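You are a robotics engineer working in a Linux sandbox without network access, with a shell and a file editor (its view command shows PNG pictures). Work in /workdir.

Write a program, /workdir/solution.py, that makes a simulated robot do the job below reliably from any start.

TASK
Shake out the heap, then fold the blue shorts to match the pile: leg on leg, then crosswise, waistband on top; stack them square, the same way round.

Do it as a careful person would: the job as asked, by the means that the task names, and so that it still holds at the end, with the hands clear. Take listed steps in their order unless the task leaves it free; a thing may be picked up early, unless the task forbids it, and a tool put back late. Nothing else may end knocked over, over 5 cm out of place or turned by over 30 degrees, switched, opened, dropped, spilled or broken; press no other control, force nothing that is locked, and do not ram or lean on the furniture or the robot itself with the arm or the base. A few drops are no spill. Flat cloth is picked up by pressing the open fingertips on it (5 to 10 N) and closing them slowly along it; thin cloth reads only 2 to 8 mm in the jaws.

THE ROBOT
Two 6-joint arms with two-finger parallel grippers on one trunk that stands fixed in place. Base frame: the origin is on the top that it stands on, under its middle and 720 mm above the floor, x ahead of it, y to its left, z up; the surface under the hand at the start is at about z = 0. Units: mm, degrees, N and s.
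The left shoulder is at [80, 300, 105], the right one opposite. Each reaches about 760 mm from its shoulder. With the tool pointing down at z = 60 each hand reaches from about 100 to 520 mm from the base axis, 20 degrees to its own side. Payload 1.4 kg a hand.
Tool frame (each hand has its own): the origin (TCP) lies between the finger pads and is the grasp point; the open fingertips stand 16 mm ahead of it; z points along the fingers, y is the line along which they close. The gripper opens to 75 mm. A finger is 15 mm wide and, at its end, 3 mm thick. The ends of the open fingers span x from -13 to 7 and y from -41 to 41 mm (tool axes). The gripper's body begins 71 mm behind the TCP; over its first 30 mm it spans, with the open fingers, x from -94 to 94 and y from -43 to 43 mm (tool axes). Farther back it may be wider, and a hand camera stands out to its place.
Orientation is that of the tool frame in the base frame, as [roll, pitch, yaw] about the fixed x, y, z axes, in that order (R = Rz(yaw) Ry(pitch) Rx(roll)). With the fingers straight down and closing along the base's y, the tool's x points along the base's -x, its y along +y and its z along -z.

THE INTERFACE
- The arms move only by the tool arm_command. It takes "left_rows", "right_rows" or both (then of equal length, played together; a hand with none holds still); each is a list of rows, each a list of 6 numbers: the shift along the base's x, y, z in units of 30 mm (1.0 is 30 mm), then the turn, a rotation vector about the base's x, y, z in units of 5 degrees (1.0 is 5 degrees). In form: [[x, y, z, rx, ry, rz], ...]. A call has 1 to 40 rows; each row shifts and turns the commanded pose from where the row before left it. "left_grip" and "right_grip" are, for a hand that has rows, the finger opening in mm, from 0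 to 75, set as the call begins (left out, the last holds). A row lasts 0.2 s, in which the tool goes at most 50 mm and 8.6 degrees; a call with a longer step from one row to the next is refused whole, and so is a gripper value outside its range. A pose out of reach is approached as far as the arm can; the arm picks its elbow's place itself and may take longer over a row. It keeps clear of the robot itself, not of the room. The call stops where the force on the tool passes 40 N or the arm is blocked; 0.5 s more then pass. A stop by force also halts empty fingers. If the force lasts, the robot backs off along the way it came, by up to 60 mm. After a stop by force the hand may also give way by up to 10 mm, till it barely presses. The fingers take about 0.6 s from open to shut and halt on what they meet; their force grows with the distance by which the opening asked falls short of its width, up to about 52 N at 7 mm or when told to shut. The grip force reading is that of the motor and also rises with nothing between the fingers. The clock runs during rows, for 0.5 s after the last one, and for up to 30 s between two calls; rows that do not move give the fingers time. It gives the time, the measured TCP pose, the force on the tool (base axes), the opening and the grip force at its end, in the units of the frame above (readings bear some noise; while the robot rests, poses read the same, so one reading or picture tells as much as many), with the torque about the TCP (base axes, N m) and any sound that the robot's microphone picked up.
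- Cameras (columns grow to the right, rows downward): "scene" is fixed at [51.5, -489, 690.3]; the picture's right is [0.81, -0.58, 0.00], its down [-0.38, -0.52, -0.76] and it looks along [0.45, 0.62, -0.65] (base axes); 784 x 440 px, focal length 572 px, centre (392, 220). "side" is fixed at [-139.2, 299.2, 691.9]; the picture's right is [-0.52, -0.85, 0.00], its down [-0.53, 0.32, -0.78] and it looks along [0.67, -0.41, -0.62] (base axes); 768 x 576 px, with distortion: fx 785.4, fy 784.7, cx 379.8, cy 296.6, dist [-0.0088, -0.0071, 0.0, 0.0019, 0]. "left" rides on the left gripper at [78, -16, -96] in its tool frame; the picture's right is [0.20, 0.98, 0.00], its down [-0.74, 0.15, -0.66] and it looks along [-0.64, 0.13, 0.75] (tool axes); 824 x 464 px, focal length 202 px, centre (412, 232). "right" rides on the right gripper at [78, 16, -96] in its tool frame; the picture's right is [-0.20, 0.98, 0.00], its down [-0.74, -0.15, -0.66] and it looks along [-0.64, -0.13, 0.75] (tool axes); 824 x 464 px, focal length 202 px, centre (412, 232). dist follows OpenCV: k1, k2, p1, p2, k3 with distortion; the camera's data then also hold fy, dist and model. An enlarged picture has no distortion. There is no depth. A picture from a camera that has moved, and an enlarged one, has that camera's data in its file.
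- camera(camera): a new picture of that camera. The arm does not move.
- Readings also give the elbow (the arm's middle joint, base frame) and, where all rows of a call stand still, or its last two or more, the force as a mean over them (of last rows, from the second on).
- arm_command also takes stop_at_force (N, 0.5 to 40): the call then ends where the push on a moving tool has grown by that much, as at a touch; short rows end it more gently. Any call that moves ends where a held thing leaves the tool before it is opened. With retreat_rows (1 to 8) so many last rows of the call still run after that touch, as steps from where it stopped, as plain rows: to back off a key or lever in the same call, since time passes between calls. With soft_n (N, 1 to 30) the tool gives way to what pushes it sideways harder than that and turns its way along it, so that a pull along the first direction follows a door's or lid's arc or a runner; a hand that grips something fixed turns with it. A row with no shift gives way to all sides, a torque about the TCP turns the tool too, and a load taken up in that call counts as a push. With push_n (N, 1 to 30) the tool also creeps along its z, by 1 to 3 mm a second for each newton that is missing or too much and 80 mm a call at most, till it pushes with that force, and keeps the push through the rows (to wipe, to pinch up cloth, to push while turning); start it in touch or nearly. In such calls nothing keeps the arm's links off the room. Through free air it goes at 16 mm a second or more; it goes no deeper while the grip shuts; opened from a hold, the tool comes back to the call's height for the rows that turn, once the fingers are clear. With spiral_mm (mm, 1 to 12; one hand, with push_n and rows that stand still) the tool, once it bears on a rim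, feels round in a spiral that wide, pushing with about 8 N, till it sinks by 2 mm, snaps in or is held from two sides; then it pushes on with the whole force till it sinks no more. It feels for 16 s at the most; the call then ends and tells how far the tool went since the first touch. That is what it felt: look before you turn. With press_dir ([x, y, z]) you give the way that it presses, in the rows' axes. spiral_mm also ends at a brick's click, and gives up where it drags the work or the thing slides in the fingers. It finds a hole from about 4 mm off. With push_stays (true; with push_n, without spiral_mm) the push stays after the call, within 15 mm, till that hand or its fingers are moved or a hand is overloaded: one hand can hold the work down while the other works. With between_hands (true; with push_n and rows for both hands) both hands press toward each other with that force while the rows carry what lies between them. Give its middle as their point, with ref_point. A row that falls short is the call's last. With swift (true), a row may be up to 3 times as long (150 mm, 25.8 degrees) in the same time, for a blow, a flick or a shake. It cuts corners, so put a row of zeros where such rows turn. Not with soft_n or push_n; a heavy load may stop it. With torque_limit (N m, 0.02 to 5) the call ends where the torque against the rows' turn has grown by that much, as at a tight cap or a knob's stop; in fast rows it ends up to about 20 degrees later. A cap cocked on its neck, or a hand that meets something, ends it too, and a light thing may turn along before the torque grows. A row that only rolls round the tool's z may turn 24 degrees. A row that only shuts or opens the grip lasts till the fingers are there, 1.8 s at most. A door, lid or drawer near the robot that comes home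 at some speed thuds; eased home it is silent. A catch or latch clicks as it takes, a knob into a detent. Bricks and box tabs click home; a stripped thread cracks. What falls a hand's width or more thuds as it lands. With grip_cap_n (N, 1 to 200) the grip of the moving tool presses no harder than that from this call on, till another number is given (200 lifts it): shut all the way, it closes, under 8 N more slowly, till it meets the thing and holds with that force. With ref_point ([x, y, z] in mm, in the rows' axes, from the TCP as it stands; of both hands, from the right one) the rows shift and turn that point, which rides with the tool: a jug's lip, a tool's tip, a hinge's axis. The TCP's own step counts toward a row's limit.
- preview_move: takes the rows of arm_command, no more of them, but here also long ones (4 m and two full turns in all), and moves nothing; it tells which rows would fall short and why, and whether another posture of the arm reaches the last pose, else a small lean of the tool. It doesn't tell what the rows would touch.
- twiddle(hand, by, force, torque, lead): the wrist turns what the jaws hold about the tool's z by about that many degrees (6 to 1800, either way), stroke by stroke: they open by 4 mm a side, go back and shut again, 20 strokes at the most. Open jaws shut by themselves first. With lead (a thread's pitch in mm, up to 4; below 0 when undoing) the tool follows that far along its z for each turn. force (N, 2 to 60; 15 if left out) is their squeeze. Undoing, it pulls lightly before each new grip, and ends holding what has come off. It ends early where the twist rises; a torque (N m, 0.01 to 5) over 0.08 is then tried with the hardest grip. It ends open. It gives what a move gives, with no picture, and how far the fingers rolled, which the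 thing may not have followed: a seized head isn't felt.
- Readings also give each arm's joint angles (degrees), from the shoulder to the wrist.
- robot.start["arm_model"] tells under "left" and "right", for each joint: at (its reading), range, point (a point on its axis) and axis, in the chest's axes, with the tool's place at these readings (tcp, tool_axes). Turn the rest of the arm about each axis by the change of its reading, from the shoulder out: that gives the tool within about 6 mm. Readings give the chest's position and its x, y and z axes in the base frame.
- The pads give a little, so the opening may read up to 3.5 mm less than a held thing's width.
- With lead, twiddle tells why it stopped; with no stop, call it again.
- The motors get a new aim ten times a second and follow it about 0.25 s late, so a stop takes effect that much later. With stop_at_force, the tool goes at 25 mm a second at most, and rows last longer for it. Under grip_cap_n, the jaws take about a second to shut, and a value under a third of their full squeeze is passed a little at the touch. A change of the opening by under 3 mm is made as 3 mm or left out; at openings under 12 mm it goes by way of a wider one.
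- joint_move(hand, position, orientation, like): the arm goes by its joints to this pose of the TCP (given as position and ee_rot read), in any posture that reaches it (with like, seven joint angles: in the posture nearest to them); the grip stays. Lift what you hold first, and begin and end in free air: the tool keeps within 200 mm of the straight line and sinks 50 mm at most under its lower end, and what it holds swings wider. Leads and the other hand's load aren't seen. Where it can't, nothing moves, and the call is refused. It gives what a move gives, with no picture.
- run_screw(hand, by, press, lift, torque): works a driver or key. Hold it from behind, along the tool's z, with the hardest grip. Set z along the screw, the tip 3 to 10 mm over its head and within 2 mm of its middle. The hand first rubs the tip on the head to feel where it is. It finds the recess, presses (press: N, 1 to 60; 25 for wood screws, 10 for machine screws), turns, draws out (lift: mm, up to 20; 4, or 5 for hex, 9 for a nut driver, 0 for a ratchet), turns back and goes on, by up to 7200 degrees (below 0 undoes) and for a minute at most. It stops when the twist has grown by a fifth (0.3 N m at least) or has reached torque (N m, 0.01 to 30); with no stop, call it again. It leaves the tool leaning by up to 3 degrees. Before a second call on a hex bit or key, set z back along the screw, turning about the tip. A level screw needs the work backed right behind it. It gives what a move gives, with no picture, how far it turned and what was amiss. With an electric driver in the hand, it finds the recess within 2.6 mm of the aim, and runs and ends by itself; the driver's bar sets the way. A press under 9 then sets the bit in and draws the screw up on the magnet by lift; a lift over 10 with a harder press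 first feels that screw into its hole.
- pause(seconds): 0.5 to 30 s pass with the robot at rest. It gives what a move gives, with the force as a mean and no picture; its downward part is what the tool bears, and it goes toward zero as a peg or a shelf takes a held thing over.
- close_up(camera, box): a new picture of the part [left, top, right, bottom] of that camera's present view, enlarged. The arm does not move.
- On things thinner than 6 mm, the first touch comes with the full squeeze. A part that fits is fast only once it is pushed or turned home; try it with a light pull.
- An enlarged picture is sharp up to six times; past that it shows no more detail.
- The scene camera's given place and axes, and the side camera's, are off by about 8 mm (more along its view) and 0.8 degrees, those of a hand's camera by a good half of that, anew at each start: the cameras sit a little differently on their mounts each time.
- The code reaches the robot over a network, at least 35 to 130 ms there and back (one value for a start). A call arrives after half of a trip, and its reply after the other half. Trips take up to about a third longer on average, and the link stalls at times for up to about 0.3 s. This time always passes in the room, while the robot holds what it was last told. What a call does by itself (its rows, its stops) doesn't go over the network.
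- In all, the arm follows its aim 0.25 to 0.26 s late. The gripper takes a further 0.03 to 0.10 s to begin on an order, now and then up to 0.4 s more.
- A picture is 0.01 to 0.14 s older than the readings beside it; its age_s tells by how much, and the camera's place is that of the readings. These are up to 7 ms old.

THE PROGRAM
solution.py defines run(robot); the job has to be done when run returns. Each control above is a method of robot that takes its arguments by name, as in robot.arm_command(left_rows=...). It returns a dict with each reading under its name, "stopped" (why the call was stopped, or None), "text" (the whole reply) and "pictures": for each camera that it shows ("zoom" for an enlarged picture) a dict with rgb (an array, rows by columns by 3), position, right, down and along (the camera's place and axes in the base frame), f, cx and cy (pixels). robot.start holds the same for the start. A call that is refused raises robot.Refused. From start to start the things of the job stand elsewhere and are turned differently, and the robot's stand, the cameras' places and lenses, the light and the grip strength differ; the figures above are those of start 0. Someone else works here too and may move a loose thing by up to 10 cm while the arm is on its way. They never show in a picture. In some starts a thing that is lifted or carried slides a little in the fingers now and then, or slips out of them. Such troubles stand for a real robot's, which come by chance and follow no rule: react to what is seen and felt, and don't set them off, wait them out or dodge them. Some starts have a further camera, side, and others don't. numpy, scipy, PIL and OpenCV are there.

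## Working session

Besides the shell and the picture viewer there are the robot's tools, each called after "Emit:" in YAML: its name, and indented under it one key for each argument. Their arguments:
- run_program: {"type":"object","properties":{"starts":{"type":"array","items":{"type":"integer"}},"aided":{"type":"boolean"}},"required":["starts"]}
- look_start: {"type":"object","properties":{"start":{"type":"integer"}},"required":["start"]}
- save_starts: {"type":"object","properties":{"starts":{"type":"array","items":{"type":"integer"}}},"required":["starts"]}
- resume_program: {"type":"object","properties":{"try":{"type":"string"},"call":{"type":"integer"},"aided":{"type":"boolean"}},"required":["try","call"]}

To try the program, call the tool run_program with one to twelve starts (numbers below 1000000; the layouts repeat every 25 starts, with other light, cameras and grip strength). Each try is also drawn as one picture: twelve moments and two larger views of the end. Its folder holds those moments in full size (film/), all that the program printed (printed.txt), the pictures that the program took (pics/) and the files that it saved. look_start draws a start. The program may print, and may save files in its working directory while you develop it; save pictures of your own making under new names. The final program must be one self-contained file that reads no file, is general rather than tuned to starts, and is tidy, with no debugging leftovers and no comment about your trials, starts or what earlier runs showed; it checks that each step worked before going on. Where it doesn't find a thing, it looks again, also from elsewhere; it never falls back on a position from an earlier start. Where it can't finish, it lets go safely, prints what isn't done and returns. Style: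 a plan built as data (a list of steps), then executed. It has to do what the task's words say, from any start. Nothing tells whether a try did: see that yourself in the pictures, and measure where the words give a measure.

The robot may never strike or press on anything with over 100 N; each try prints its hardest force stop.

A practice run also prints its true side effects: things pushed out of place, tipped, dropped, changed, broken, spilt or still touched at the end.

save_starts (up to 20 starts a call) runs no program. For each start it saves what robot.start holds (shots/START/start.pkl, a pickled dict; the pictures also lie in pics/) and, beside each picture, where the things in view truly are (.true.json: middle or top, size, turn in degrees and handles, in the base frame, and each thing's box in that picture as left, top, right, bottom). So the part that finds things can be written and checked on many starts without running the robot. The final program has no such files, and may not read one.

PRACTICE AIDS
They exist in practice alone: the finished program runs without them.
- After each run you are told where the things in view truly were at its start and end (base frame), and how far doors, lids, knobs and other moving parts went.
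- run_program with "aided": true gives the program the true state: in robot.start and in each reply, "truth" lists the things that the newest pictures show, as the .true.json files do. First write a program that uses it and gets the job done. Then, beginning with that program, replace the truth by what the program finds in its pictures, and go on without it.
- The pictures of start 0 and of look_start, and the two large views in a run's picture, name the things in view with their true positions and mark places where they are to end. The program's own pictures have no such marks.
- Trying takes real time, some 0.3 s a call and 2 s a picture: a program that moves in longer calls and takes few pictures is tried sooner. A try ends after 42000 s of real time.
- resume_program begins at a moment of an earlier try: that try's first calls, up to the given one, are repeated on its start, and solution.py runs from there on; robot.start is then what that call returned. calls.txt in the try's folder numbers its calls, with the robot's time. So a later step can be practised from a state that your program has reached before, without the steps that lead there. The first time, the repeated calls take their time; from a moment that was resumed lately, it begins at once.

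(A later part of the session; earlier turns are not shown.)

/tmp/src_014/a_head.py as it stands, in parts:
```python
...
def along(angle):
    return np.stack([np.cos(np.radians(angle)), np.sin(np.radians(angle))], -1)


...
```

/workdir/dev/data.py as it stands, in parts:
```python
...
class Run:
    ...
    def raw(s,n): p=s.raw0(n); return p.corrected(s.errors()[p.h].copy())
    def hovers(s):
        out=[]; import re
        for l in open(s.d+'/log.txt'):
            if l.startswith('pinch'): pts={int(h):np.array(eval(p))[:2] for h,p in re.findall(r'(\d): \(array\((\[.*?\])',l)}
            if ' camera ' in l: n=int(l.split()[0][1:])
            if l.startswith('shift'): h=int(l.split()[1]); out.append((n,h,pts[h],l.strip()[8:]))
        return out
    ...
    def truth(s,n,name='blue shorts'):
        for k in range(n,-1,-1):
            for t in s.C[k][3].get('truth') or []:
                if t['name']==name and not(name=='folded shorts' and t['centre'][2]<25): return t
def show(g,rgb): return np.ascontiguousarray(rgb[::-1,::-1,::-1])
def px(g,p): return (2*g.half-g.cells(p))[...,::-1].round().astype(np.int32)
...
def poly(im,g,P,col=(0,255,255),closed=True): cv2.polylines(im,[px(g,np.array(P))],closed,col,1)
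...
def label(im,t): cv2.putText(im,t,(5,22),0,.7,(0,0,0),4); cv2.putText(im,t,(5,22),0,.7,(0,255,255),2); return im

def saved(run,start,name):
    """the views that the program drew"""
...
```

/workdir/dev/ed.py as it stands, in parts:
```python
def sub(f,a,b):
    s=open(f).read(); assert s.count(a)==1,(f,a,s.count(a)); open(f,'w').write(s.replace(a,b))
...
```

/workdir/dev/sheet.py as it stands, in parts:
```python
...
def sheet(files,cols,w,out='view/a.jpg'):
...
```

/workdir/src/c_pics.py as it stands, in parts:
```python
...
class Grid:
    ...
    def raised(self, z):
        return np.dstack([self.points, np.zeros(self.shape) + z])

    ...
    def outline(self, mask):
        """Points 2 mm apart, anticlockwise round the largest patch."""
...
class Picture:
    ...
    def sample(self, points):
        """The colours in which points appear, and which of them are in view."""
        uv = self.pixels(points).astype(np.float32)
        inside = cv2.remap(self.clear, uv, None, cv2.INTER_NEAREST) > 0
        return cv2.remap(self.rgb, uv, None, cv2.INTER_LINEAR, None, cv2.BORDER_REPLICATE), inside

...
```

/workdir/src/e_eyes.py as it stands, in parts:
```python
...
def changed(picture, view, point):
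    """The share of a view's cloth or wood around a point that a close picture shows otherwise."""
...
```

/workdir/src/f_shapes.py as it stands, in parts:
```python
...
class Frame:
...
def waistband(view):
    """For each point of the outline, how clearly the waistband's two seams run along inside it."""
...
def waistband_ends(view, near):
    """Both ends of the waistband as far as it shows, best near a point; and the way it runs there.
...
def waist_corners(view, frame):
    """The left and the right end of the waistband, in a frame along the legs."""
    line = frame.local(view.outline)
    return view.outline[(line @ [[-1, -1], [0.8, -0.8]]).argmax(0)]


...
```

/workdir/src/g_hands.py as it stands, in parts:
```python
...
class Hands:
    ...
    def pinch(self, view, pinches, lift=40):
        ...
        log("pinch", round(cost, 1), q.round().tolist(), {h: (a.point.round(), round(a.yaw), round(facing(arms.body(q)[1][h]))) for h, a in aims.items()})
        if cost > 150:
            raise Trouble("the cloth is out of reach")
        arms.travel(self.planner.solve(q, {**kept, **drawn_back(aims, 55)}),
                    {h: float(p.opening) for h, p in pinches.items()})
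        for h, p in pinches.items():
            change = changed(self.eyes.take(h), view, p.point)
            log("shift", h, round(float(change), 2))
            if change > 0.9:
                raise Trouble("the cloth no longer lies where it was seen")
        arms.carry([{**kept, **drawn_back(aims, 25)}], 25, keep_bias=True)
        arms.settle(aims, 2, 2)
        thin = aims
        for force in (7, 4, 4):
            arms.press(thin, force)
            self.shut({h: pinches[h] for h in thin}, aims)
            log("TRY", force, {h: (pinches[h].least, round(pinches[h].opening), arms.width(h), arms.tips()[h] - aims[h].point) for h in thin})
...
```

```bash
cd /workdir; cat src/e_eyes.py src/f_shapes.py; cat dev/exp.py dev/mk.sh dev/data.py dev/wb.py
```

```text
# ---------------------------------------------------------------------------- looking

# Postures from which the hands' cameras look down on the table; the first sees its middle best.
LOOKS = np.array([[[-24, -21, 53, 83, -4, -87], [-26, 5, 61, 82, -54, 93]],
                  [[26, 5, 61, 82, 54, -93], [24, -21, 53, 83, 4, 87]],
                  [[66, -17, 90, 83, 36, -108], [-70, -10, 80, 83, -36, 105]]], float)


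class Eyes:
    """Takes pictures, and brings them all into one frame."""

    def __init__(self, robot, arms):
        self.robot, self.arms, self.marks, self.errors = robot, arms, [], np.zeros((2, 12))

    def take(self, h):
        data = self.robot.camera(camera=HANDS[h])["pictures"][HANDS[h]]
        picture = Picture(data, h, self.arms.measured(), self.arms.body.home)
        return picture.corrected(self.errors[h].copy())

    def enlarged(self, picture, points):
        """A sharper picture of these points, from a camera that has not moved since."""
        uv, size = picture.pixels(points), np.array(picture.rgb.shape[1::-1])
        low = np.clip(uv.min(0) - 15, 0, size - 60)
        high = np.clip(uv.max(0) + 15, low + 60, size)
        data = self.robot.close_up(camera=HANDS[picture.h], box=[int(v) for v in (*low, *high)])
        large = Picture(data["pictures"]["zoom"], picture.h, picture.q, picture.home)
        large.place, large.axes, large.wood_blue = picture.place, picture.axes, picture.wood_blue
        return large

    def pose(self, looks, hands):
        goal = self.arms.q.copy()
        goal[list(hands)] = looks[list(hands)]
        self.arms.travel(goal, dict.fromkeys(hands, 75))
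        self.arms.wait()
        return [self.take(h) for h in hands]

    def survey(self):
        pictures = [picture for looks in LOOKS[::-1] for picture in self.pose(looks, (0, 1))]
        self.errors[:, 6:9] = [mount_error(pictures[h::2]) for h in (0, 1)]
        self.marks = [Landmarks(p.corrected(self.errors[p.h].copy())) for p in pictures]
        self.errors += true_up(self.marks, lasting=LASTING)
        self.arms.planner.body = Body(self.arms.body.home, self.errors[:, :6])
        return pictures

    def look(self, looks, hands=(0, 1)):
        pictures = self.pose(looks, hands)
        true_up([Landmarks(picture) for picture in pictures], self.marks)
        return pictures


def changed(picture, view, point):
    """The share of a view's cloth or wood around a point that a close picture shows otherwise."""
    patch = Grid(point, 70, 2.0)
    now, before = picture.sort(patch.raised(view.z)), view.grid.read(view.sorts, patch.points)
    sure = [(sort, grown(before == sort, -7) & (now != 0)) for sort in (1, -1)]
    return max((now[cells] == -sort).sum() / (cells.sum() + 300) for sort, cells in sure)


# ---------------------------------------------------------------------------- the shorts' shapes

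WAIST = 370.0  # the width of the flat waistband
# Outlines from the middle of the waistband: along the centre fold, then to the left of it.
HALVED = np.array([[0, 0], [290, 0], [470, 40], [470, 285], [275, 268], [45, 192], [0, 190]])
FOLDED = np.array([[0, 0], [268, 0], [268, 266], [70, 286], [70, 205], [45, 192], [0, 190]])


@dataclass
class Frame:
    origin: np.ndarray
    angle: float

    def place(self, local):
        return self.origin + np.asarray(local) @ along(self.angle + np.array([0, 90]))

    def local(self, points):
        return (points[..., :2] - self.origin) @ along(self.angle + np.array([0, 90])).T


def filled(grid, polygon):
    cells = np.rint(grid.cells(polygon)[:, ::-1] * 16).astype(np.int32)
    return cv2.fillPoly(np.zeros(grid.shape, np.uint8), [cells], 1, shift=4) > 0


def fit(view, shape, angles=range(0, 360, 30)):
    """The frame that lays a shape on the cloth of a view, and the share that they overlap."""
    moments = cv2.moments(np.float32(shape))
    middle = np.array([moments["m10"], moments["m01"]]) / moments["m00"]
    sides = np.roll(shape, -1, 0) - shape
    normals, fits = along(heading(sides) - 90), []
    for angle in angles:
        frame = Frame(view.points.mean(0) - Frame(0, angle).place(middle), angle)
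        for scale in (60, 40, 30, 20, 15, 10, 7, 5, 5, 5):
            line = frame.local(view.outline[::3])
            t = np.clip(((line[:, None] - shape) * sides).sum(-1) / norm(sides) ** 2, 0, 1)
            gaps = norm(line[:, None] - shape - t[..., None] * sides)
            normal, weight = normals[gaps.argmin(1)], 1 / (1 + (gaps.min(1) / scale) ** 2)
            off = ((line - shape[gaps.argmin(1)]) * normal).sum(1)
            slope = np.c_[normal, line[:, 0] * normal[:, 1] - line[:, 1] * normal[:, 0]]
            step = np.linalg.lstsq(slope * weight[:, None], off * weight, rcond=None)[0]
            frame = Frame(frame.place(step[:2]), wrap(frame.angle + np.degrees(step[2])))
        mask = filled(view.grid, frame.place(shape))
        fits.append((frame, (mask & view.cloth).sum() / (mask | view.cloth).sum()))
    return max(fits, key=lambda pair: pair[1])


def depths(line):
    """How far inside its hull each point of an outline lies."""
    hull = cv2.convexHull(np.float32(line))
    return np.array([cv2.pointPolygonTest(hull, tuple(p), True) for p in line])


def heap_holds(view):
    """The corner that juts farthest out of a heap, and the tip of the next pleat on its left.

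    Each is given as a point of the outline and the direction out of the heap there.
    """
    depth, found = depths(view.outline), []
    for tip, outward, _ in view.corners():
        order = (norm(view.outline - tip).argmin() - np.arange(len(depth))) % len(depth)
        notches = depth[order] - depth[order[0]]
        pleat = view.outline[np.roll(order, -notches[:35].argmax())]
        bulge = pleat[:50] @ along(heading(pleat[50] - pleat[0]) + 90)
        edge = pleat[:50][bulge > bulge.max() - 2].mean(0), along(heading(pleat[47] - pleat[34]) + 90)
        found.append((min(notches[:35].max(), notches[-35:].max()), (tip, outward), edge))
    if not found:
        raise Trouble("the heap shows no corner")
    return max(found, key=lambda holds: holds[0])[1:]


def waistband(view):
    """For each point of the outline, how clearly the waistband's two seams run along inside it."""
    line = view.outline
    tangents = heading(np.roll(line, -8, 0) - np.roll(line, 8, 0))[::3, None] + [-12, -6, 0, 6, 12]
    depth, aside = np.mgrid[2:62, -16:17:2][..., None]
    patches = (line[::3, None, None, None] + depth * along(tangents + 90)[:, :, None, None]
               + aside * along(tangents)[:, :, None, None])
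    points = np.insert(patches, 2, 10, axis=-1).reshape(len(tangents), -1, 3)
    clearness = 0
    for picture in view.pictures:
        rgb, seen = picture.sample(points)
        shade = np.log(rgb[..., 1:].sum(-1) + 10).reshape(patches.shape[:-1]).mean(-1)
        blue = (seen * (blueness(rgb) - picture.wood_blue) > 0.3).reshape(patches.shape[:-1]).all(-1)
        outer, inner = shade[..., :-6], shade[..., 6:]
        seam = np.minimum(outer, inner) - shade[..., 3:-3] - 0.3 * abs(outer - inner)
        faint = np.max([(seam * blue[..., :-6])[..., k:k - 22] for k in range(8)], 0)
        clearness = np.maximum(clearness, np.minimum(seam[..., 22:], 2 * faint).max((1, 2)))
    smooth = np.median([np.roll(clearness, k) for k in range(-2, 3)], 0)
    return np.repeat(smooth, 3)[:len(line)]


def waistband_ends(view, near):
    """Both ends of the waistband as far as it shows, best near a point; and the way it runs there.

    Seen from outside the cloth, the first is its left end, and it runs to the right.
    """
    line = view.outline
    found = np.flatnonzero(waistband(view) > 0.025)
    if len(found) < 15:
        raise Trouble("the waistband does not show")
    gaps = np.diff(found, append=found[0] + len(line))
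    found = np.unwrap(np.roll(found, -1 - gaps.argmax()), period=len(line)).astype(int)
    found = found[0] + (found - found[0]) % len(line)
    stretches = np.split(found, 1 + np.flatnonzero(np.diff(found) > 30))
    best = max(stretches, key=lambda s: 4 * len(s) - norm(line[s % len(line)] - near).min())
    ends = []
    for last, way in ((best[0], -1), (best[-1], 1)):
        beyond = line[(last + way * np.arange(-20, 22)) % len(line)]
        outward = heading(beyond[18] - beyond[0])
        tip = beyond[15:][(beyond[15:] @ along(outward - 50 * way)).argmax()]
        ends.append((tip, outward + 90 * (1 - way)))
    return ends


def waist_corners(view, frame):
    """The left and the right end of the waistband, in a frame along the legs."""
    line = frame.local(view.outline)
    return view.outline[(line @ [[-1, -1], [0.8, -0.8]]).argmax(0)]


def waist_middle(view, left, right):
    """The middle of the waistband's edge, and how clearly the centre seam shows beyond it.

    As far as an end of the waistband may be tucked in, the seam tells where its middle is.
    """
    waist = Frame((left + right) / 2, heading(left - right) - 90)
    line = waist.local(view.outline)
    line = line[line[:, 0] < 70]
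    sides = np.arange(-70, 71)
    edge = np.c_[line[abs(line[:, 1:] - sides).argmin(0), 0], sides]
    grid = Grid(waist.place([90, 0]), 100, 1.0, waist.angle)
    ways = np.arange(8, 80, 2)[:, None, None] * along(np.arange(-12, 13)) + [42, 0]
    seams = grid.read(view.lines(grid), waist.place(edge[:, None, None] + ways))
    clearness = np.percentile(seams, 30, axis=1).max(1)
    best = (np.sqrt(clearness) / (1 + (sides / 50) ** 2)).argmax()
    tucked = max(0, int(WAIST - norm(left - right)) // 2)
    return waist.place(edge[np.clip(best, 70 - tucked, 70 + tucked)]), clearness[best]


def inner_hem_corners(view, frame):
    """The left and the right leg's corner at the gap between them, in a frame along the legs."""
    line = frame.local(view.outline)
    depth = depths(line)
    hems = (line[:, 0] > 280) & (abs(line[:, 1]) < 80)
    if not hems.any():
        raise Trouble("the legs do not lie out")
    if depth[hems].max() > 70:
        line = np.roll(line, -(depth * hems).argmax(), 0)
        left, right = line[:120], line[-120:]
        return left[(left @ [1, -0.8]).argmax()], right[(right @ [1, 0.8]).argmax()]
    ends = line[hems]
    ways = np.arange(10, 80, 2)[:, None, None] * along(np.arange(156, 205, 2))
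    seams = view.creases(frame.place(ends[:, None, None] + ways))
    clearness = np.percentile(seams, 35, axis=1).max(1) / (1 + (ends[:, 1] / 40) ** 2)
    return (ends[clearness.argmax()],) * 2


from core import *
from spy import *
def show(g,rgb): return np.ascontiguousarray(rgb[::-1,::-1,::-1])
def px(g,p): return (2*g.half-g.cells(p))[...,::-1].round().astype(np.int32)
class Exp(Job):
    def __init__(s,robot): s.r=Spy(robot); s.k=0; super().__init__(s.r)
    def draw(s,name,pts=(),polys=(),v=None):
        v=v or s.view; g=v.grid; A=[p.sample(g.raised(v.z)) for p in v.pictures]; w=np.array([ok*(1+(p.sort(g.raised(v.z))!=0))/(300+norm(g.points-p.place[:2])) for p,(c,ok) in zip(v.pictures,A)])
        im=show(g,np.choose(w.argmax(0)[...,None],[c for c,ok in A])*(w.max(0)>0)[...,None])
        for P in polys: cv2.polylines(im,[px(g,np.array(P))],True,(0,255,255),1)
        for p in pts: cv2.circle(im,tuple(int(c) for c in px(g,p)),2,(0,0,255),-1)
        if 'blue shorts' in s.r.truth:
            for i,p in enumerate(s.oc()): cv2.putText(im,'0123n'[i],tuple(int(c) for c in px(g,p)+[-3,4]),0,.35,(255,255,255),1)
        cv2.putText(im,f'{start_no()} {name} #{s.r.n}',(3,16),0,.55,(0,255,255),2); cv2.imwrite(f'v{s.k:02d}_{name}.jpg',im); s.k+=1
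        pickle.dump((s.r.n,g.middle,g.half*g.cell,v.z,[(p.place,p.axes) for p in v.pictures]),open(f'v{s.k-1:02d}_{name}.pkl','wb'))
    def oc(s): t=s.r.truth['blue shorts']; return np.array(t['own_corners']+[t['neck']])
    def end(s):
        pics=s.eyes.look(LOOKS[2]); g=Grid(s.pile.place([136,145]),(204,216),1.2,s.pile.angle); v=View(g,[s.eyes.enlarged(pics[1],g.raised(50)[::20,::20].reshape(-1,3))],60); t=s.r.truth['folded shorts']; s.draw('end',[],[Frame(np.array(t['centre'][:2]),t['yaw']).place(np.array([[1,1],[1,-1],[-1,-1],[-1,1]])*t['size'][:2]/2)],v); log('end',np.c_[s.pile.local(s.oc()),s.oc()[:,2]].round().astype(int).tolist(),'quad',s.pile.local(np.array(s.r.truth['blue shorts']['corners'])).round().astype(int).tolist(),s.r.truth['blue shorts']['top_z']); return v
    def resume(s,run,start):
        from data import Run
        R=Run(run,start); R.survey(); e=s.eyes; e.errors=R.errors(); e.marks=R.marks; s.arms.planner.body=Body(R.q(0),e.errors[:,:6]); s.arms.q=LOOKS[0].copy()
        e.survey=lambda:[m.picture for m in R.marks]; see=s.see; s.see=lambda p:0; s.survey(); s.see=see
        P=[e.take(h) for h in(0,1)]; true_up([Landmarks(p) for p in P],e.marks); s.see(P)
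for s in "$@"; do python3 dev/mock2.py $s; echo == $s; grep -v "camera\|shift\|pressed\|shut" /tmp/mock/log.txt | awk '/TROUBLE/{print;next} /^pinch/{if($2>6)print;next} {for(i=1;i<=NF;i++) if($i=="fault" && ($(i+1)>100 || $(i+3)>28)) print}' | sed 's/F\[0 0 0\]//g' | cut -c1-240; done
import sys,os,time; sys.path.insert(0,'/workdir/dev')
from tops import *; from core import *
np.set_printoptions(suppress=True,precision=1,linewidth=200)
class Run:
    def __init__(s,run,start):
        s.d=f'/workdir/runs/{run}_start{start}'; s.C=calls(s.d); s.start=start; s.marks=None; s.cache=pickle.load(open(s.d+'/errs.pkl','rb')) if os.path.exists(s.d+'/errs.pkl') else {}
        s.shots=[n for n,c in s.C.items() if c[1]=='camera' and c[2]['camera'] in HANDS]; s.zooms=[n for n,c in s.C.items() if c[1]=='close_up']; s.ref=[k for k in s.shots if k<s.zooms[0]]
    def q(s,n):
        r=[c[3] for k,c in s.C.items() if k<=n and 'left_joint angles' in c[3]][-1]; a=np.array([r[h+'_joint angles'] for h in HANDS]); return (np.delete(a,2,1)-[0,0,0,0,90,0])*[[-1,1,1,1,-1,-1],[1]*6]
    def raw0(s,n): return Picture(load(s.C[n][4]),HANDS.index(s.C[n][2]['camera']),s.q(n),s.q(0))
    def errors(s):
        if 'E' not in s.cache: s.survey()
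        return s.cache['E']
    def body(s,n): return Body(s.q(0),s.errors()[:,:6])(s.q(n))
    def raw(s,n): p=s.raw0(n); return p.corrected(s.errors()[p.h].copy())
    def hovers(s):
        out=[]; import re
        for l in open(s.d+'/log.txt'):
            if l.startswith('pinch'): pts={int(h):np.array(eval(p))[:2] for h,p in re.findall(r'(\d): \(array\((\[.*?\])',l)}
            if ' camera ' in l: n=int(l.split()[0][1:])
            if l.startswith('shift'): h=int(l.split()[1]); out.append((n,h,pts[h],l.strip()[8:]))
        return out
    def save(s): pickle.dump(s.cache,open(s.d+'/errs.pkl','wb'))
    def survey(s):
        P=[s.raw0(n) for n in s.ref]; E=np.zeros((2,12)); E[:,6:9]=[mount_error(P[h::2]) for h in(0,1)]; s.marks=[Landmarks(p.corrected(E[p.h].copy())) for p in P]
        if 'E' in s.cache:
            for n,p in zip(s.ref,P): p.corrected(s.cache[n])
        else: s.cache['E']=E+true_up(s.marks,lasting=LASTING); s.cache.update({n:p.errors for n,p in zip(s.ref,P)}); s.save()
    def pic(s,n):
        p=s.raw(n); m=max(k for k in s.shots if k<=n and s.C[k][2]['camera']==HANDS[p.h])
        if m not in s.cache:
            if not s.marks: s.survey()
            q=s.raw(m); true_up([Landmarks(q)],s.marks); s.cache[m]=q.errors; s.save()
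        return p.corrected(s.cache[m])
    def truth(s,n,name='blue shorts'):
        for k in range(n,-1,-1):
            for t in s.C[k][3].get('truth') or []:
                if t['name']==name and not(name=='folded shorts' and t['centre'][2]<25): return t
def show(g,rgb): return np.ascontiguousarray(rgb[::-1,::-1,::-1])
def px(g,p): return (2*g.half-g.cells(p))[...,::-1].round().astype(np.int32)
def mark(im,g,p,t,col=(0,0,255)): x,y=px(g,p); cv2.circle(im,(int(x),int(y)),2,col,-1); cv2.putText(im,t,(int(x)+3,int(y)),0,.6,col,2)
def poly(im,g,P,col=(0,255,255),closed=True): cv2.polylines(im,[px(g,np.array(P))],closed,col,1)
def rect(t): return np.array(t['centre'][:2])+np.array([[1,1],[1,-1],[-1,-1],[-1,1]])*t['size'][:2]/2@spin(2,t['yaw'])[:2,:2].T
def label(im,t): cv2.putText(im,t,(5,22),0,.7,(0,0,0),4); cv2.putText(im,t,(5,22),0,.7,(0,255,255),2); return im

def saved(run,start,name):
    """the views that the program drew"""
    R=Run(run,start); out=[]
    for f in sorted(glob.glob(f'{R.d}/v*_{name}*.pkl')):
        n,mid,half,z,poses=pickle.load(open(f,'rb'))[:5]; pics=[R.raw(k) for k in [k for k in R.zooms if k<=n][-len(poses):]]
        for p,c in zip(pics,poses): p.place,p.axes=c
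        t=R.truth(7,'folded shorts'); g=Grid(mid,half,2.); v=View(g,pics,z,grown(filled(g,Frame(Frame(np.array(t['centre'][:2]),t['yaw']-90).place([-136,-145]),t['yaw']-90).place(FOLDED)),12)&(z<20)); v.n=n; v.R=R; out.append(v)
    return out
import sys; sys.path.insert(0,'dev')
from data import *; from sheet import *
ims=[]
for a in sys.argv[1:]:
  run,ss,name=a.split(':')
  for s in ss.split(','):
   for v in saved(run,int(s),name):
    g=v.grid; A=[p.sample(g.raised(3)) for p in v.pictures]; im=show(g,np.where(A[0][1][...,None],A[0][0],A[1][0])); c=waistband(v)
    for p,k in zip(v.outline[::3],c[::3]):
        if k>.015: cv2.circle(im,tuple(int(x) for x in px(g,p)),2,(0,0,255) if k>.04 else (0,255,255) if k>.025 else (0,255,0),-1)
    for i,p in enumerate(v.R.truth(v.n)['own_corners']): cv2.putText(im,str(i),tuple(int(c) for c in px(g,p)+[-3,4]),0,.4,(255,255,255),1)
    ims.append(label(cv2.resize(im,(361,341)),s))
sheet(ims,6,300)
```

```bash
cd /workdir; cat dev/spy.py dev/vs.py dev/res.sh dev/mock2.py dev/smoke.py dev/core.py dev/ed.py; sh dev/mk.sh 151 153 154 157 161 162 164 166 168 171 173 2>&1 | tail -40
```

```text
import time,pickle,os,numpy as np,builtins
np.set_printoptions(suppress=True,precision=1,linewidth=200)
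def log(*a):
    with open('log.txt','a') as f: builtins.print(*a,file=f)
def start_no():
    try: return int(os.getcwd().split('start')[-1].split('_')[0])
    except ValueError: return int(os.environ.get('START',0))
class Spy:
    """logs every call; keeps the newest truth"""
    def __init__(s,robot):
        s.r=robot; s.start=robot.start; s.Refused=robot.Refused; s.n=0; s.t0=time.time(); s.truth={}; s.keep(robot.start); s.c0=time.process_time(); s.rec=open('calls.pkl','wb'); s.dump('start',{},robot.start)
    def dump(s,name,kw,r): pickle.dump((s.n,name,kw,{k:v for k,v in r.items() if k!='pictures'}),s.rec); s.rec.flush()
    def keep(s,r):
        for t in r.get('truth') or []:
            if not(t['name']=='folded shorts' and t['centre'][2]<25): s.truth[t['name']]=t
    def __getattr__(s,name):
        def call(**kw):
            cpu=time.process_time()-s.c0
            r=getattr(s.r,name)(**kw); s.n+=1; s.keep(r); s.dump(name,kw,r)
            head=f"#{s.n} t={r.get('time_s')} real={time.time()-s.t0:.0f} cpu={cpu:.2f}"
            if name in('camera','close_up'):
                log(head,name,*kw.values(),*[(np.array(t['own_corners']+[t['neck']]).astype(int).tolist(),t['lies_open'],t['top_z']) for t in r.get('truth') or [] if t['name']=='blue shorts' and 'neck' in t])
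            else:
                extra=[l for l in r['text'].split('\n') if l and not l.startswith(('time_s','left_','right_','chest','left joints','right joints'))]
                log(head,len(kw.get('left_rows',[])),{k:v for k,v in kw.items() if 'rows' not in k} or '',*[f"{h[0].upper()}{np.array(r[h+'_position']).round()} F{np.array(r[h+'_wrist_force']).round()} w{r[h+'_grip_width']}/{r[h+'_gripper_force']:.0f}" for h in('left','right')],'n%s'%np.int32(s.truth.get('blue shorts',{}).get('neck',[])),'STOP '+str(r['stopped']) if r['stopped'] else '',*extra)
            s.c0=time.process_time()
            return r
        return call
# vs.py RUN cols width name[,name] [starts...] : sheet of the program's drawn views
import sys,glob,os; sys.path.insert(0,'/workdir/dev')
from sheet import *
run,cols,w,names=sys.argv[1:5]; ds=[f'runs/{run}_start{s}' for s in sys.argv[5:]] or sorted(glob.glob(f'runs/{run}_*'),key=lambda d:int(d.split('start')[1].split('_')[0]))
if os.path.exists('view/a.jpg'): os.remove('view/a.jpg')
sheet([cv2.resize(cv2.imread(f),(361,341)) if int(w)<=361 else cv2.imread(f) for d in ds for f in sorted(glob.glob(d+'/v*.jpg')) if any(n in f.split('/')[-1] for n in names.split(','))],int(cols),int(w))
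D=$(ls -d runs/$1_*); date; sed 's/array//g; s/  */ /g; s/\.0\b//g' $D/log.txt | grep -E "^(TRY|grips|hang|placed|let|TROUBLE|span|halved|state)" | cut -c1-220
# kinematic dry run with drawn cloth
import sys,os; sys.path.insert(0,'/workdir/dev'); sys.path.insert(0,'/workdir')
from mock import *; import exp,core; from core import *; from data import saved
os.environ['START']=sys.argv[1]; os.makedirs('/tmp/mock',exist_ok=True); os.chdir('/tmp/mock'); open('log.txt','w')
m=Mock(int(sys.argv[1])%25)
class Fake:
    def __init__(s,P): s.P=np.array(P,float); s.place=np.zeros(3); s.axes=np.eye(3)
    def sort(s,pts): return 2*filled(s.g,s.P).astype(np.float32)-1
    def lines(s,pts): return np.zeros(pts.shape[:2])+.1
def fake(e,P): f=Fake(P); f.g=e.grid; return View(e.grid,[f])
def survey(s):
    t=s.r.truth['folded shorts']; s.pile=Frame(Frame(np.array(t['centre'][:2]),t['yaw']-90).place([-136,-145]),t['yaw']-90); c=s.pile.place([136,145])
    s.arms.planner.bumps[2:]=[(c,180,45)]; s.far=c[0]+210; s.desk=Frame(np.array([0,c[1]+410]),0); s.grid=Grid(s.desk.place([400,0]),(340,360),2.); s.arms.travel(LOOKS[0])
    v=saved('012',25,'heap')[0]; F=lambda oc:Frame(np.array(oc[3][:2]),heading(np.subtract(oc[2],oc[3])))
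    s.view=fake(s,F(s.oc()).place(F(v.R.truth(v.n)['own_corners']).local(v.outline)))
def look(s):
    t=s.arms.tips()[:,:2]; s.arms.travel(LOOKS[0],{0:75,1:75}); f=Frame(t.mean(0),heading(t[0]-t[1])-90); T=s.r.truth['blue shorts']
    if abs(f.angle)<5:
        T['own_corners']=[list(p)+[0] for p in f.place([[300,-250],[300,250],[0,180],[0,-180]])]; T['neck']=list(f.origin)+[0]; L=300
        s.view=fake(s,f.place([[-10,-175],[L,-250],[L,-15],[L-100,0],[L,15],[L,250],[-10,175]]))
    else: s.view=fake(s,Frame(t[0]+[20,25],-80).place(HALVED))
exp.Exp.survey=survey; exp.Exp.look=look; exp.Exp.draw=lambda *a:0; core.changed=lambda *a:0; exp.waistband_ends=lambda v,n:[(p,-90) for p in waist_corners(v,Frame(np.zeros(2),0))]; exp.Exp.end=lambda s:s.view
def resume(s,run,start):
    survey(s); s.view=saved(run,start,os.environ.get('VIEW','half'))[0]; s.grid=s.view.grid
exp.Exp.resume=resume
import solution; solution.run(m)
# replays a run's first calls through the real survey
import sys; sys.path.insert(0,'/workdir/dev')
from data import *; import exp
R=Run(sys.argv[1],int(sys.argv[2]))
class Replay:
    Refused=Exception
    def __init__(s): s.start=R.C[0][3]; s.n=0
    def nxt(s,name):
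        s.n=next(k for k in R.C if k>s.n and R.C[k][1]==name); return R.C[s.n]
    def arm_command(s,**k):
        m=next(k for k in R.C if k>s.n and R.C[k][1]=='camera'); r=dict([c[3] for k,c in R.C.items() if k<m and c[1]=='arm_command'][-1]); r['text']=''; return r
    def camera(s,camera): c=s.nxt('camera'); print(camera,c[2]); return dict(c[3],pictures={camera:load(c[4])})
    def close_up(s,camera,box): c=s.nxt('close_up'); print(box,c[2]); return dict(c[3],pictures={'zoom':load(c[4])})
t=time.time(); j=exp.Exp(Replay()); j.survey(); print(j.eyes.errors,j.pile,time.time()-t); j.draw('heap',[p for p,_ in heap_holds(j.view)]); print(j.oc())
j.r.r.n=0; j.end()
import glob as _g
from spy import log
for _f in sorted(_g.glob('/workdir/src/*.py')): exec(compile(open(_f).read(),_f,'exec'))
def sub(f,a,b):
    s=open(f).read(); assert s.count(a)==1,(f,a,s.count(a)); open(f,'w').write(s.replace(a,b))
def between(f,a,b,new):
    s=open(f).read(); i=s.index(a); j=s.index(b,i) if b else len(s); open(f,'w').write(s[:i]+new+s[j:])
== 151
pinch 7.1 [[-46.0, -20.0, 147.0, 37.0, -16.0, -43.0], [56.0, 68.0, 30.0, 53.0, 27.0, 39.0]] {0: (array([219., 169.,   0.]), 0, -1), 1: (array([449., 171.,   0.]), 0, 10)}
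#62 t=107.8 real=5 cpu=0.36 27 {'swift': True} L[179. 343.  30.]  w4/0 R[253. -51.  28.]  w4/0 n[174 169   0]  fault 0.1 jump 31 q [[11, -15, 141, 63, 6, 55], [57, -3, 133, 33, 23, 99]]
pinch 11.2 [[-25.0, 23.0, 103.0, 29.0, -9.0, -19.0], [72.0, 39.0, 79.0, 48.0, 25.0, 60.0]] {0: (array([452., 132.,   0.]), 0, -4), 1: (array([243., 138.,   0.]), 0, 9)}
#66 t=118.6 real=6 cpu=0.68 13 {'left_grip': 75.0, 'right_grip': 75.0, 'swift': True} L[443. 133.  69.]  w75.0/0 R[233. 133.  67.]  w75.0/0 n[174 169   0]  fault 133.4 jump 15 q [[-26, 14, 105, 29, -11, -17], [75, 24, 93, 32, 30, 42]]
== 153
pinch 11.3 [[-31.0, 34.0, 87.0, 36.0, -11.0, -25.0], [66.0, 27.0, 98.0, 41.0, 27.0, 60.0]] {0: (array([477.,  75.,   0.]), 0, -3), 1: (array([272.,  65.,   0.]), 0, 3)}
== 154
pinch 14.4 [[-35.0, 53.0, 51.0, 62.0, -9.0, -32.0], [67.0, 16.0, 116.0, 29.0, 34.0, 58.0]] {0: (array([479.,  12.,   0.]), 0, -1), 1: (array([271.,  18.,   0.]), 0, 3)}
== 157
pinch 8.7 [[-41.0, 48.0, 62.0, 69.0, -1.0, 115.0], [71.0, 14.0, 119.0, 29.0, 35.0, 61.0]] {0: (array([457.,  10.,   0.]), -180, -156), 1: (array([248.,  15.,   0.]), 0, 4)}
== 161
pinch 10.3 [[-27.0, 30.0, 93.0, 32.0, -10.0, -22.0], [69.0, 33.0, 88.0, 46.0, 29.0, 64.0]] {0: (array([477., 105.,   0.]), 0, -3), 1: (array([272.,  96.,   0.]), 0, 1)}
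#67 t=119.2 real=5 cpu=0.59 14 {'left_grip': 75.0, 'right_grip': 75.0, 'swift': True} L[471. 106.  70.]  w75.0/0 R[261.  95.  66.]  w75.0/0 n[174 139   0]  fault 130.1 jump 20 q [[-26, 31, 77, 51, -9, -23], [74, 26, 92, 43, 43, 63]]
== 162
pinch 13.7 [[-33.0, 51.0, 55.0, 61.0, -8.0, -31.0], [68.0, 19.0, 111.0, 31.0, 34.0, 60.0]] {0: (array([479.,  29.,   0.]), 0, -1), 1: (array([270.,  34.,   0.]), 0, 3)}
#66 t=115.0 real=6 cpu=0.60 12 {'left_grip': 75.0, 'right_grip': 75.0, 'swift': True} L[474.  29.  70.]  w75.0/0 R[259.  33.  66.]  w75.0/0 n[175  67   0]  fault 152.5 jump 13 q [[-34, 45, 55, 63, -11, -31], [71, 12, 110, 34, 40, 57]]
== 164
pinch 10.8 [[-36.0, 44.0, 69.0, 67.0, -0.0, 115.0], [72.0, 25.0, 103.0, 38.0, 37.0, 67.0]] {0: (array([465.,  57.,   0.]), -180, -151), 1: (array([256.,  62.,   0.]), 0, 0)}
== 166
pinch 6.4 [[-47.0, -17.0, 144.0, 37.0, -15.0, -43.0], [54.0, 67.0, 30.0, 56.0, 23.0, 38.0]] {0: (array([219., 155.,   0.]), 0, -2), 1: (array([450., 155.,   0.]), 0, 10)}
pinch 9.9 [[-23.0, 39.0, 76.0, 52.0, -5.0, -22.0], [71.0, 35.0, 86.0, 44.0, 33.0, 65.0]] {0: (array([477., 121.,   0.]), 0, 0), 1: (array([272., 111.,   0.]), 0, 2)}
== 168
#63 t=109.2 real=6 cpu=0.37 27 {'swift': True} L[198. 307.  30.]  w4/0 R[273. -82.  28.]  w4/0 n[174 138   0]  fault 0.0 jump 29 q [[-17, -19, 143, 58, -5, 49], [49, -6, 136, 30, 21, 92]]
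pinch 10.8 [[-27.0, 38.0, 78.0, 49.0, -7.0, -25.0], [72.0, 34.0, 88.0, 45.0, 33.0, 67.0]] {0: (array([469.,  99.,   0.]), 0, -1), 1: (array([261., 104.,   0.]), 0, 1)}
== 171
#65 t=115.2 real=6 cpu=0.10 15  L[145. 306. 100.]  w25/0 R[221. -92. 103.]  w25/0 n[174 136   0]  fault 153.2 jump 8 q [[21, -21, 131, 86, 19, 49], [59, 4, 106, 69, 0, -42]]
pinch 10.5 [[-27.0, 37.0, 80.0, 51.0, -6.0, -26.0], [72.0, 33.0, 88.0, 48.0, 28.0, 68.0]] {0: (array([449.,  97.,   0.]), 0, 0), 1: (array([241., 103.,   0.]), 0, 2)}
#67 t=122.4 real=6 cpu=0.71 13 {'left_grip': 75.0, 'right_grip': 75.0, 'swift': True} L[444.  97.  70.]  w75.0/0 R[231. 100.  67.]  w75.0/0 n[174 136   0]  fault 168.0 jump 11 q [[-28, 31, 76, 57, -7, -26], [76, 22, 95, 40, 35, 55]]
== 173
pinch 10.7 [[-29.0, 32.0, 91.0, 34.0, -11.0, -23.0], [68.0, 31.0, 92.0, 43.0, 28.0, 62.0]] {0: (array([477.,  92.,   0.]), 0, -3), 1: (array([272.,  83.,   0.]), 0, 2)}
#66 t=120.0 real=6 cpu=0.77 14 {'left_grip': 75.0, 'right_grip': 75.0, 'swift': True} L[472.  93.  70.]  w75.0/0 R[261.  82.  66.]  w75.0/0 n[175 126   0]  fault 141.1 jump 25 q [[-28, 34, 73, 54, -9, -24], [73, 23, 96, 40, 42, 61]]
```

```bash
cd /workdir; ls -d runs/01[4-8]*; ls runs/015_start130/*.jpg; cat > dev/we.py <<'E'
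import sys; sys.path.insert(0,'dev')
from data import *; from sheet import *
ims=[]
for a in sys.argv[1:]:
  run,ss,name=a.split(':')
  for s in (ss.split(',') if ss else [d.split('start')[1] for d in sorted(glob.glob(f'runs/{run}_*'))]):
   for v in saved(run,int(s),name):
    g=v.grid; A=[p.sample(g.raised(3)) for p in v.pictures]; im=show(g,np.where(A[0][1][...,None],A[0][0],A[1][0])); c=waistband(v)
    for p,k in zip(v.outline[::3],c[::3]):
        if k>.025: cv2.circle(im,tuple(int(x) for x in px(g,p)),2,(0,255,255),-1)
    try:
        for (p,w),col in zip(waistband_ends(v,np.array([200,g.middle[1]])),[(0,0,255),(0,255,0)]): cv2.circle(im,tuple(int(x) for x in px(g,p)),4,col,-1); poly(im,g,[p,p+50*along(w)],col)
    except Trouble as t: print(s,t)
    for i,p in enumerate(v.R.truth(v.n)['own_corners']): cv2.putText(im,str(i),tuple(int(c) for c in px(g,p)+[-3,4]),0,.4,(255,255,255),1)
    ims.append(label(cv2.resize(im,(361,341)),s))
sheet(ims,6,300)
E
python3 dev/we.py 015::first
cat > /tmp/ch.py <<'E'
import sys; sys.path.insert(0,'/workdir/dev')
from data import *
for d in sorted(glob.glob('runs/015_*')):
    s=int(d.split('start')[1]); V=[v for v in saved('015',s,'') if v.z<20]; R=V[0].R
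    out=[]
    for n,h,p,l in R.hovers():
        v=[v for v in V if v.n<n][-1]; pic=R.raw(n); c=changed(pic,v,p); sh=[]
        for a in (0,90,180,270):
            pic2=R.raw(n); pic2.place=pic2.place+at(40*along(a),0); sh.append(int(100*changed(pic2,v,p)))
        out.append(f'{n}:{c*100:.0f}{sh}')
    print(s,*out)
E
python3 /tmp/ch.py | sed 's/, /,/g'
```

```text
runs/014_start102
runs/014_start103
runs/014_start108
runs/014_start110
runs/014_start112
runs/014_start114
runs/014_start115
runs/014_start116
runs/014_start117
runs/014_start118
runs/014_start119
runs/014_start124
runs/015_start125
runs/015_start129
runs/015_start130
runs/015_start131
runs/015_start132
runs/015_start134
runs/015_start135
runs/015_start136
runs/015_start140
runs/015_start142
runs/015_start145
runs/015_start148
runs/016_start130
runs/017_start130
runs/018_start130
runs/015_start130/v00_heap.jpg
runs/015_start130/v01_spread0.jpg
runs/015_start130/v02_spread1.jpg
runs/015_start130/v03_MI.jpg
runs/015_start130/v04_half91.jpg
runs/015_start130/v05_end.jpg
125 16:0[33,2,34,17] 24:2[59,12,11,11] 44:0[25,13,26,23] 45:0[39,26,30,9] 63:0[31,1,46,11] 64:0[40,21,33,7] 83:0[43,0,26,8] 101:0[10,0,0,0] 102:49[70,39,2,48]
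129 16:0[36,0,33,17] 25:1[50,11,21,4] 45:0[18,15,23,22] 46:0[30,27,31,23] 65:0[24,0,71,0] 66:4[78,1,20,3]
130 16:0[28,1,38,16] 24:1[56,10,10,5] 44:0[15,16,25,40] 45:0[25,23,42,16] 63:0[15,0,27,0] 64:21[69,22,8,28] 88:0[32,0,38,12] 89:0[27,0,56,0]
131 16:0[41,2,26,21] 26:4[57,9,15,15] 46:0[29,17,22,30] 47:0[33,28,32,12] 66:0[21,0,0,0] 67:0[69,0,30,0]
132 16:0[42,4,27,9] 24:3[46,19,20,9] 43:0[28,0,51,14] 44:0[27,30,36,16] 63:0[33,0,48,10] 64:0[34,22,45,6]
134 16:0[43,2,17,24] 25:0[50,1,15,10] 46:0[16,20,19,28] 47:0[28,26,40,8] 66:0[24,0,66,0] 67:12[58,15,13,20]
135 16:0[28,7,32,16] 24:6[65,5,5,32] 44:0[31,14,23,22] 45:0[26,20,41,9] 63:0[24,0,67,0] 64:20[54,23,6,27] 98:0[42,0,32,5] 99:0[25,0,59,0]
136 16:0[37,8,33,3] 25:2[41,19,21,9] 46:0[39,6,29,22] 47:0[27,30,34,23] 66:0[30,11,35,5] 67:0[36,20,29,9]
140 16:0[37,3,31,6] 25:2[48,21,17,7] 44:0[22,14,30,24] 45:0[27,30,40,10] 63:0[20,0,52,0] 64:6[78,1,15,5] 98:0[33,0,37,12] 99:0[25,0,59,1]
142 16:0[31,1,35,16] 25:2[68,15,1,13] 45:0[16,21,20,26] 46:0[31,23,40,8] 66:0[23,0,72,0] 67:22[66,33,5,26]
145 16:0[32,0,36,11] 24:2[52,15,13,4] 43:0[24,19,21,35] 44:0[24,24,45,9] 62:0[16,0,10,0] 63:24[45,27,3,44]
148 16:0[36,10,33,5] 25:5[46,23,13,12] 46:0[27,1,55,8] 47:0[26,23,42,19] 67:0[27,0,62,9] 68:0[30,15,35,17]Traceback (most recent call last):
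  File "/workdir/dev/we.py", line 16, in <module>
    sheet(ims,6,300)
    ~~~~~^^^^^^^^^^^
  File "/workdir/dev/sheet.py", line 11, in sheet
    cv2.imwrite(out,np.vstack([np.hstack(ims[i:i+cols]) for i in range(0,len(ims),cols)]))
                    ~~~~~~~~~^^^^^^^^^^^^^^^^^^^^^^^^^^^^^^^^^^^^^^^^^^^^^^^^^^^^^^^^^^^^
    return _nx.concatenate(arrs, 0, dtype=dtype, casting=casting)
           ~~~~~~~~~~~~~~~^^^^^^^^^^^^^^^^^^^^^^^^^^^^^^^^^^^^^^^
ValueError: need at least one array to concatenate
```

View /workdir/view/a.jpg

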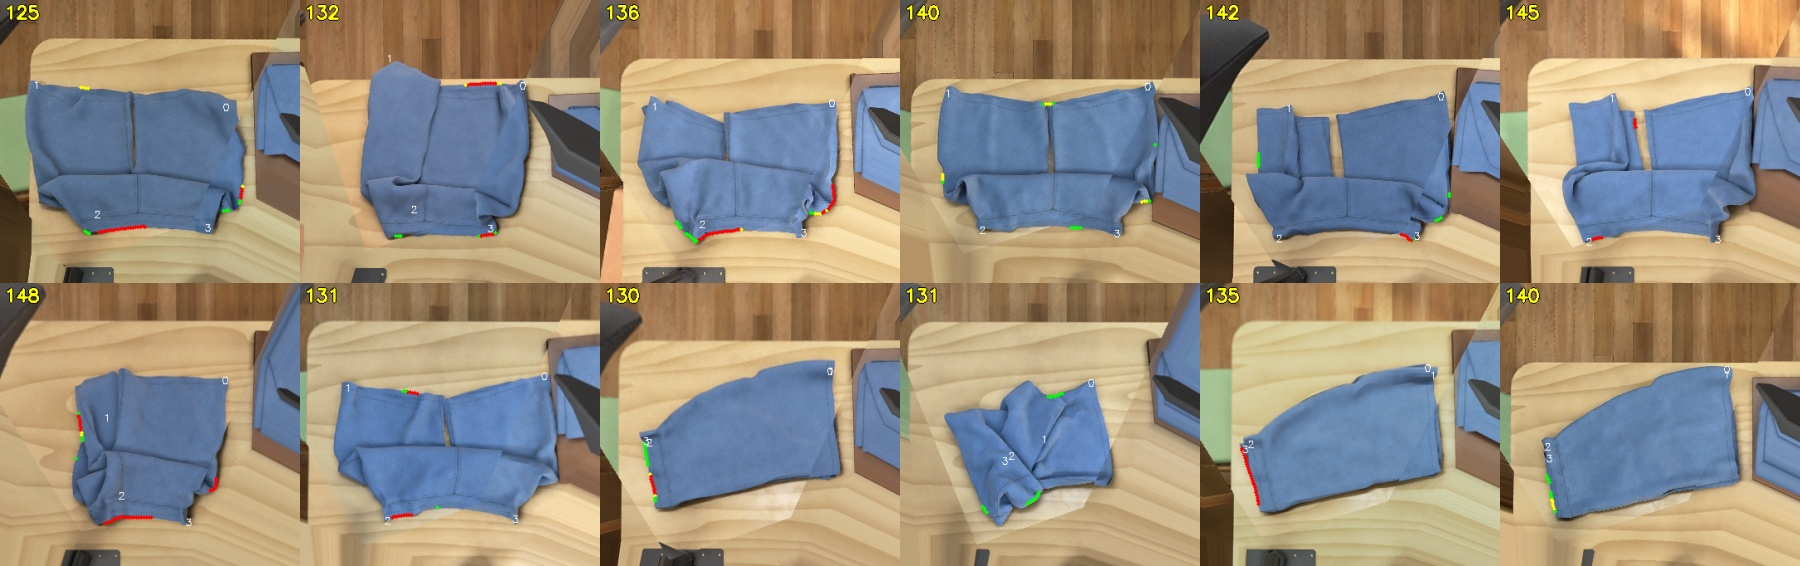

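```bash
cd /workdir; python3 dev/we.py 015::spread0
```

```text
(no output)
```

View /workdir/view/a.jpg

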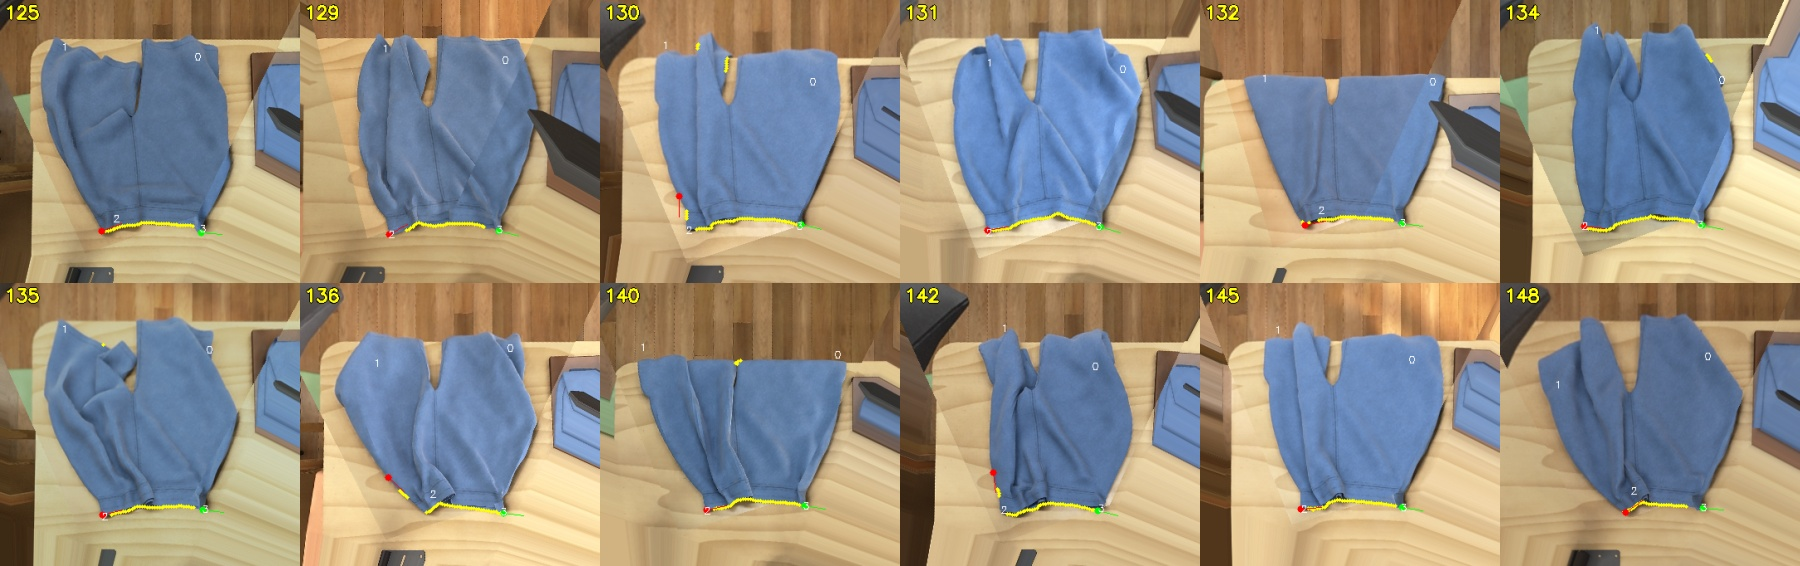

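```bash
cd /workdir; python3 - <<'E'
import sys; sys.path.insert(0,'dev')
from ed import *
sub('src/f_shapes.py','''    stretches = np.split(found, 1 + np.flatnonzero(np.diff(found) > 30))
''','''    pieces = np.split(found, 1 + np.flatnonzero(np.diff(found) > 7))
    found = np.concatenate([p for p in pieces if 4 * len(p) > max(map(len, pieces))])
    stretches = np.split(found, 1 + np.flatnonzero(np.diff(found) > 30))
''')
sub('src/g_hands.py','change > 0.9','change > 0.55')
E
python3 - <<'E'
import sys; sys.path.insert(0,'/workdir/dev')
from data import *
for s in (130,136,142,132,148):
    v=saved('015',s,'spread0')[0]; print(s,[(p.round(),round(w)) for p,w in waistband_ends(v,np.array([200,100]))],waist_corners(v,Frame(np.zeros(2),0)).round().tolist())
E
```

```text
130 [(array([190., 285.]), 281), (array([199.,  12.]), -102)] [[190.0, 285.0], [200.0, 10.0]]
136 [(array([187., 197.]), 308), (array([186.,  10.]), -98)] [[190.0, 203.0], [186.0, 10.0]]
142 [(array([186., 274.]), 282), (array([193.,  51.]), -104)] [[193.0, 284.0], [193.0, 51.0]]
132 [(array([200., 156.]), 274), (array([202., -81.]), -96)] [[200.0, 156.0], [202.0, -81.0]]
148 [(array([187., 185.]), 306), (array([198.,  -1.]), -95)] [[210.0, 218.0], [198.0, -1.0]]
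```

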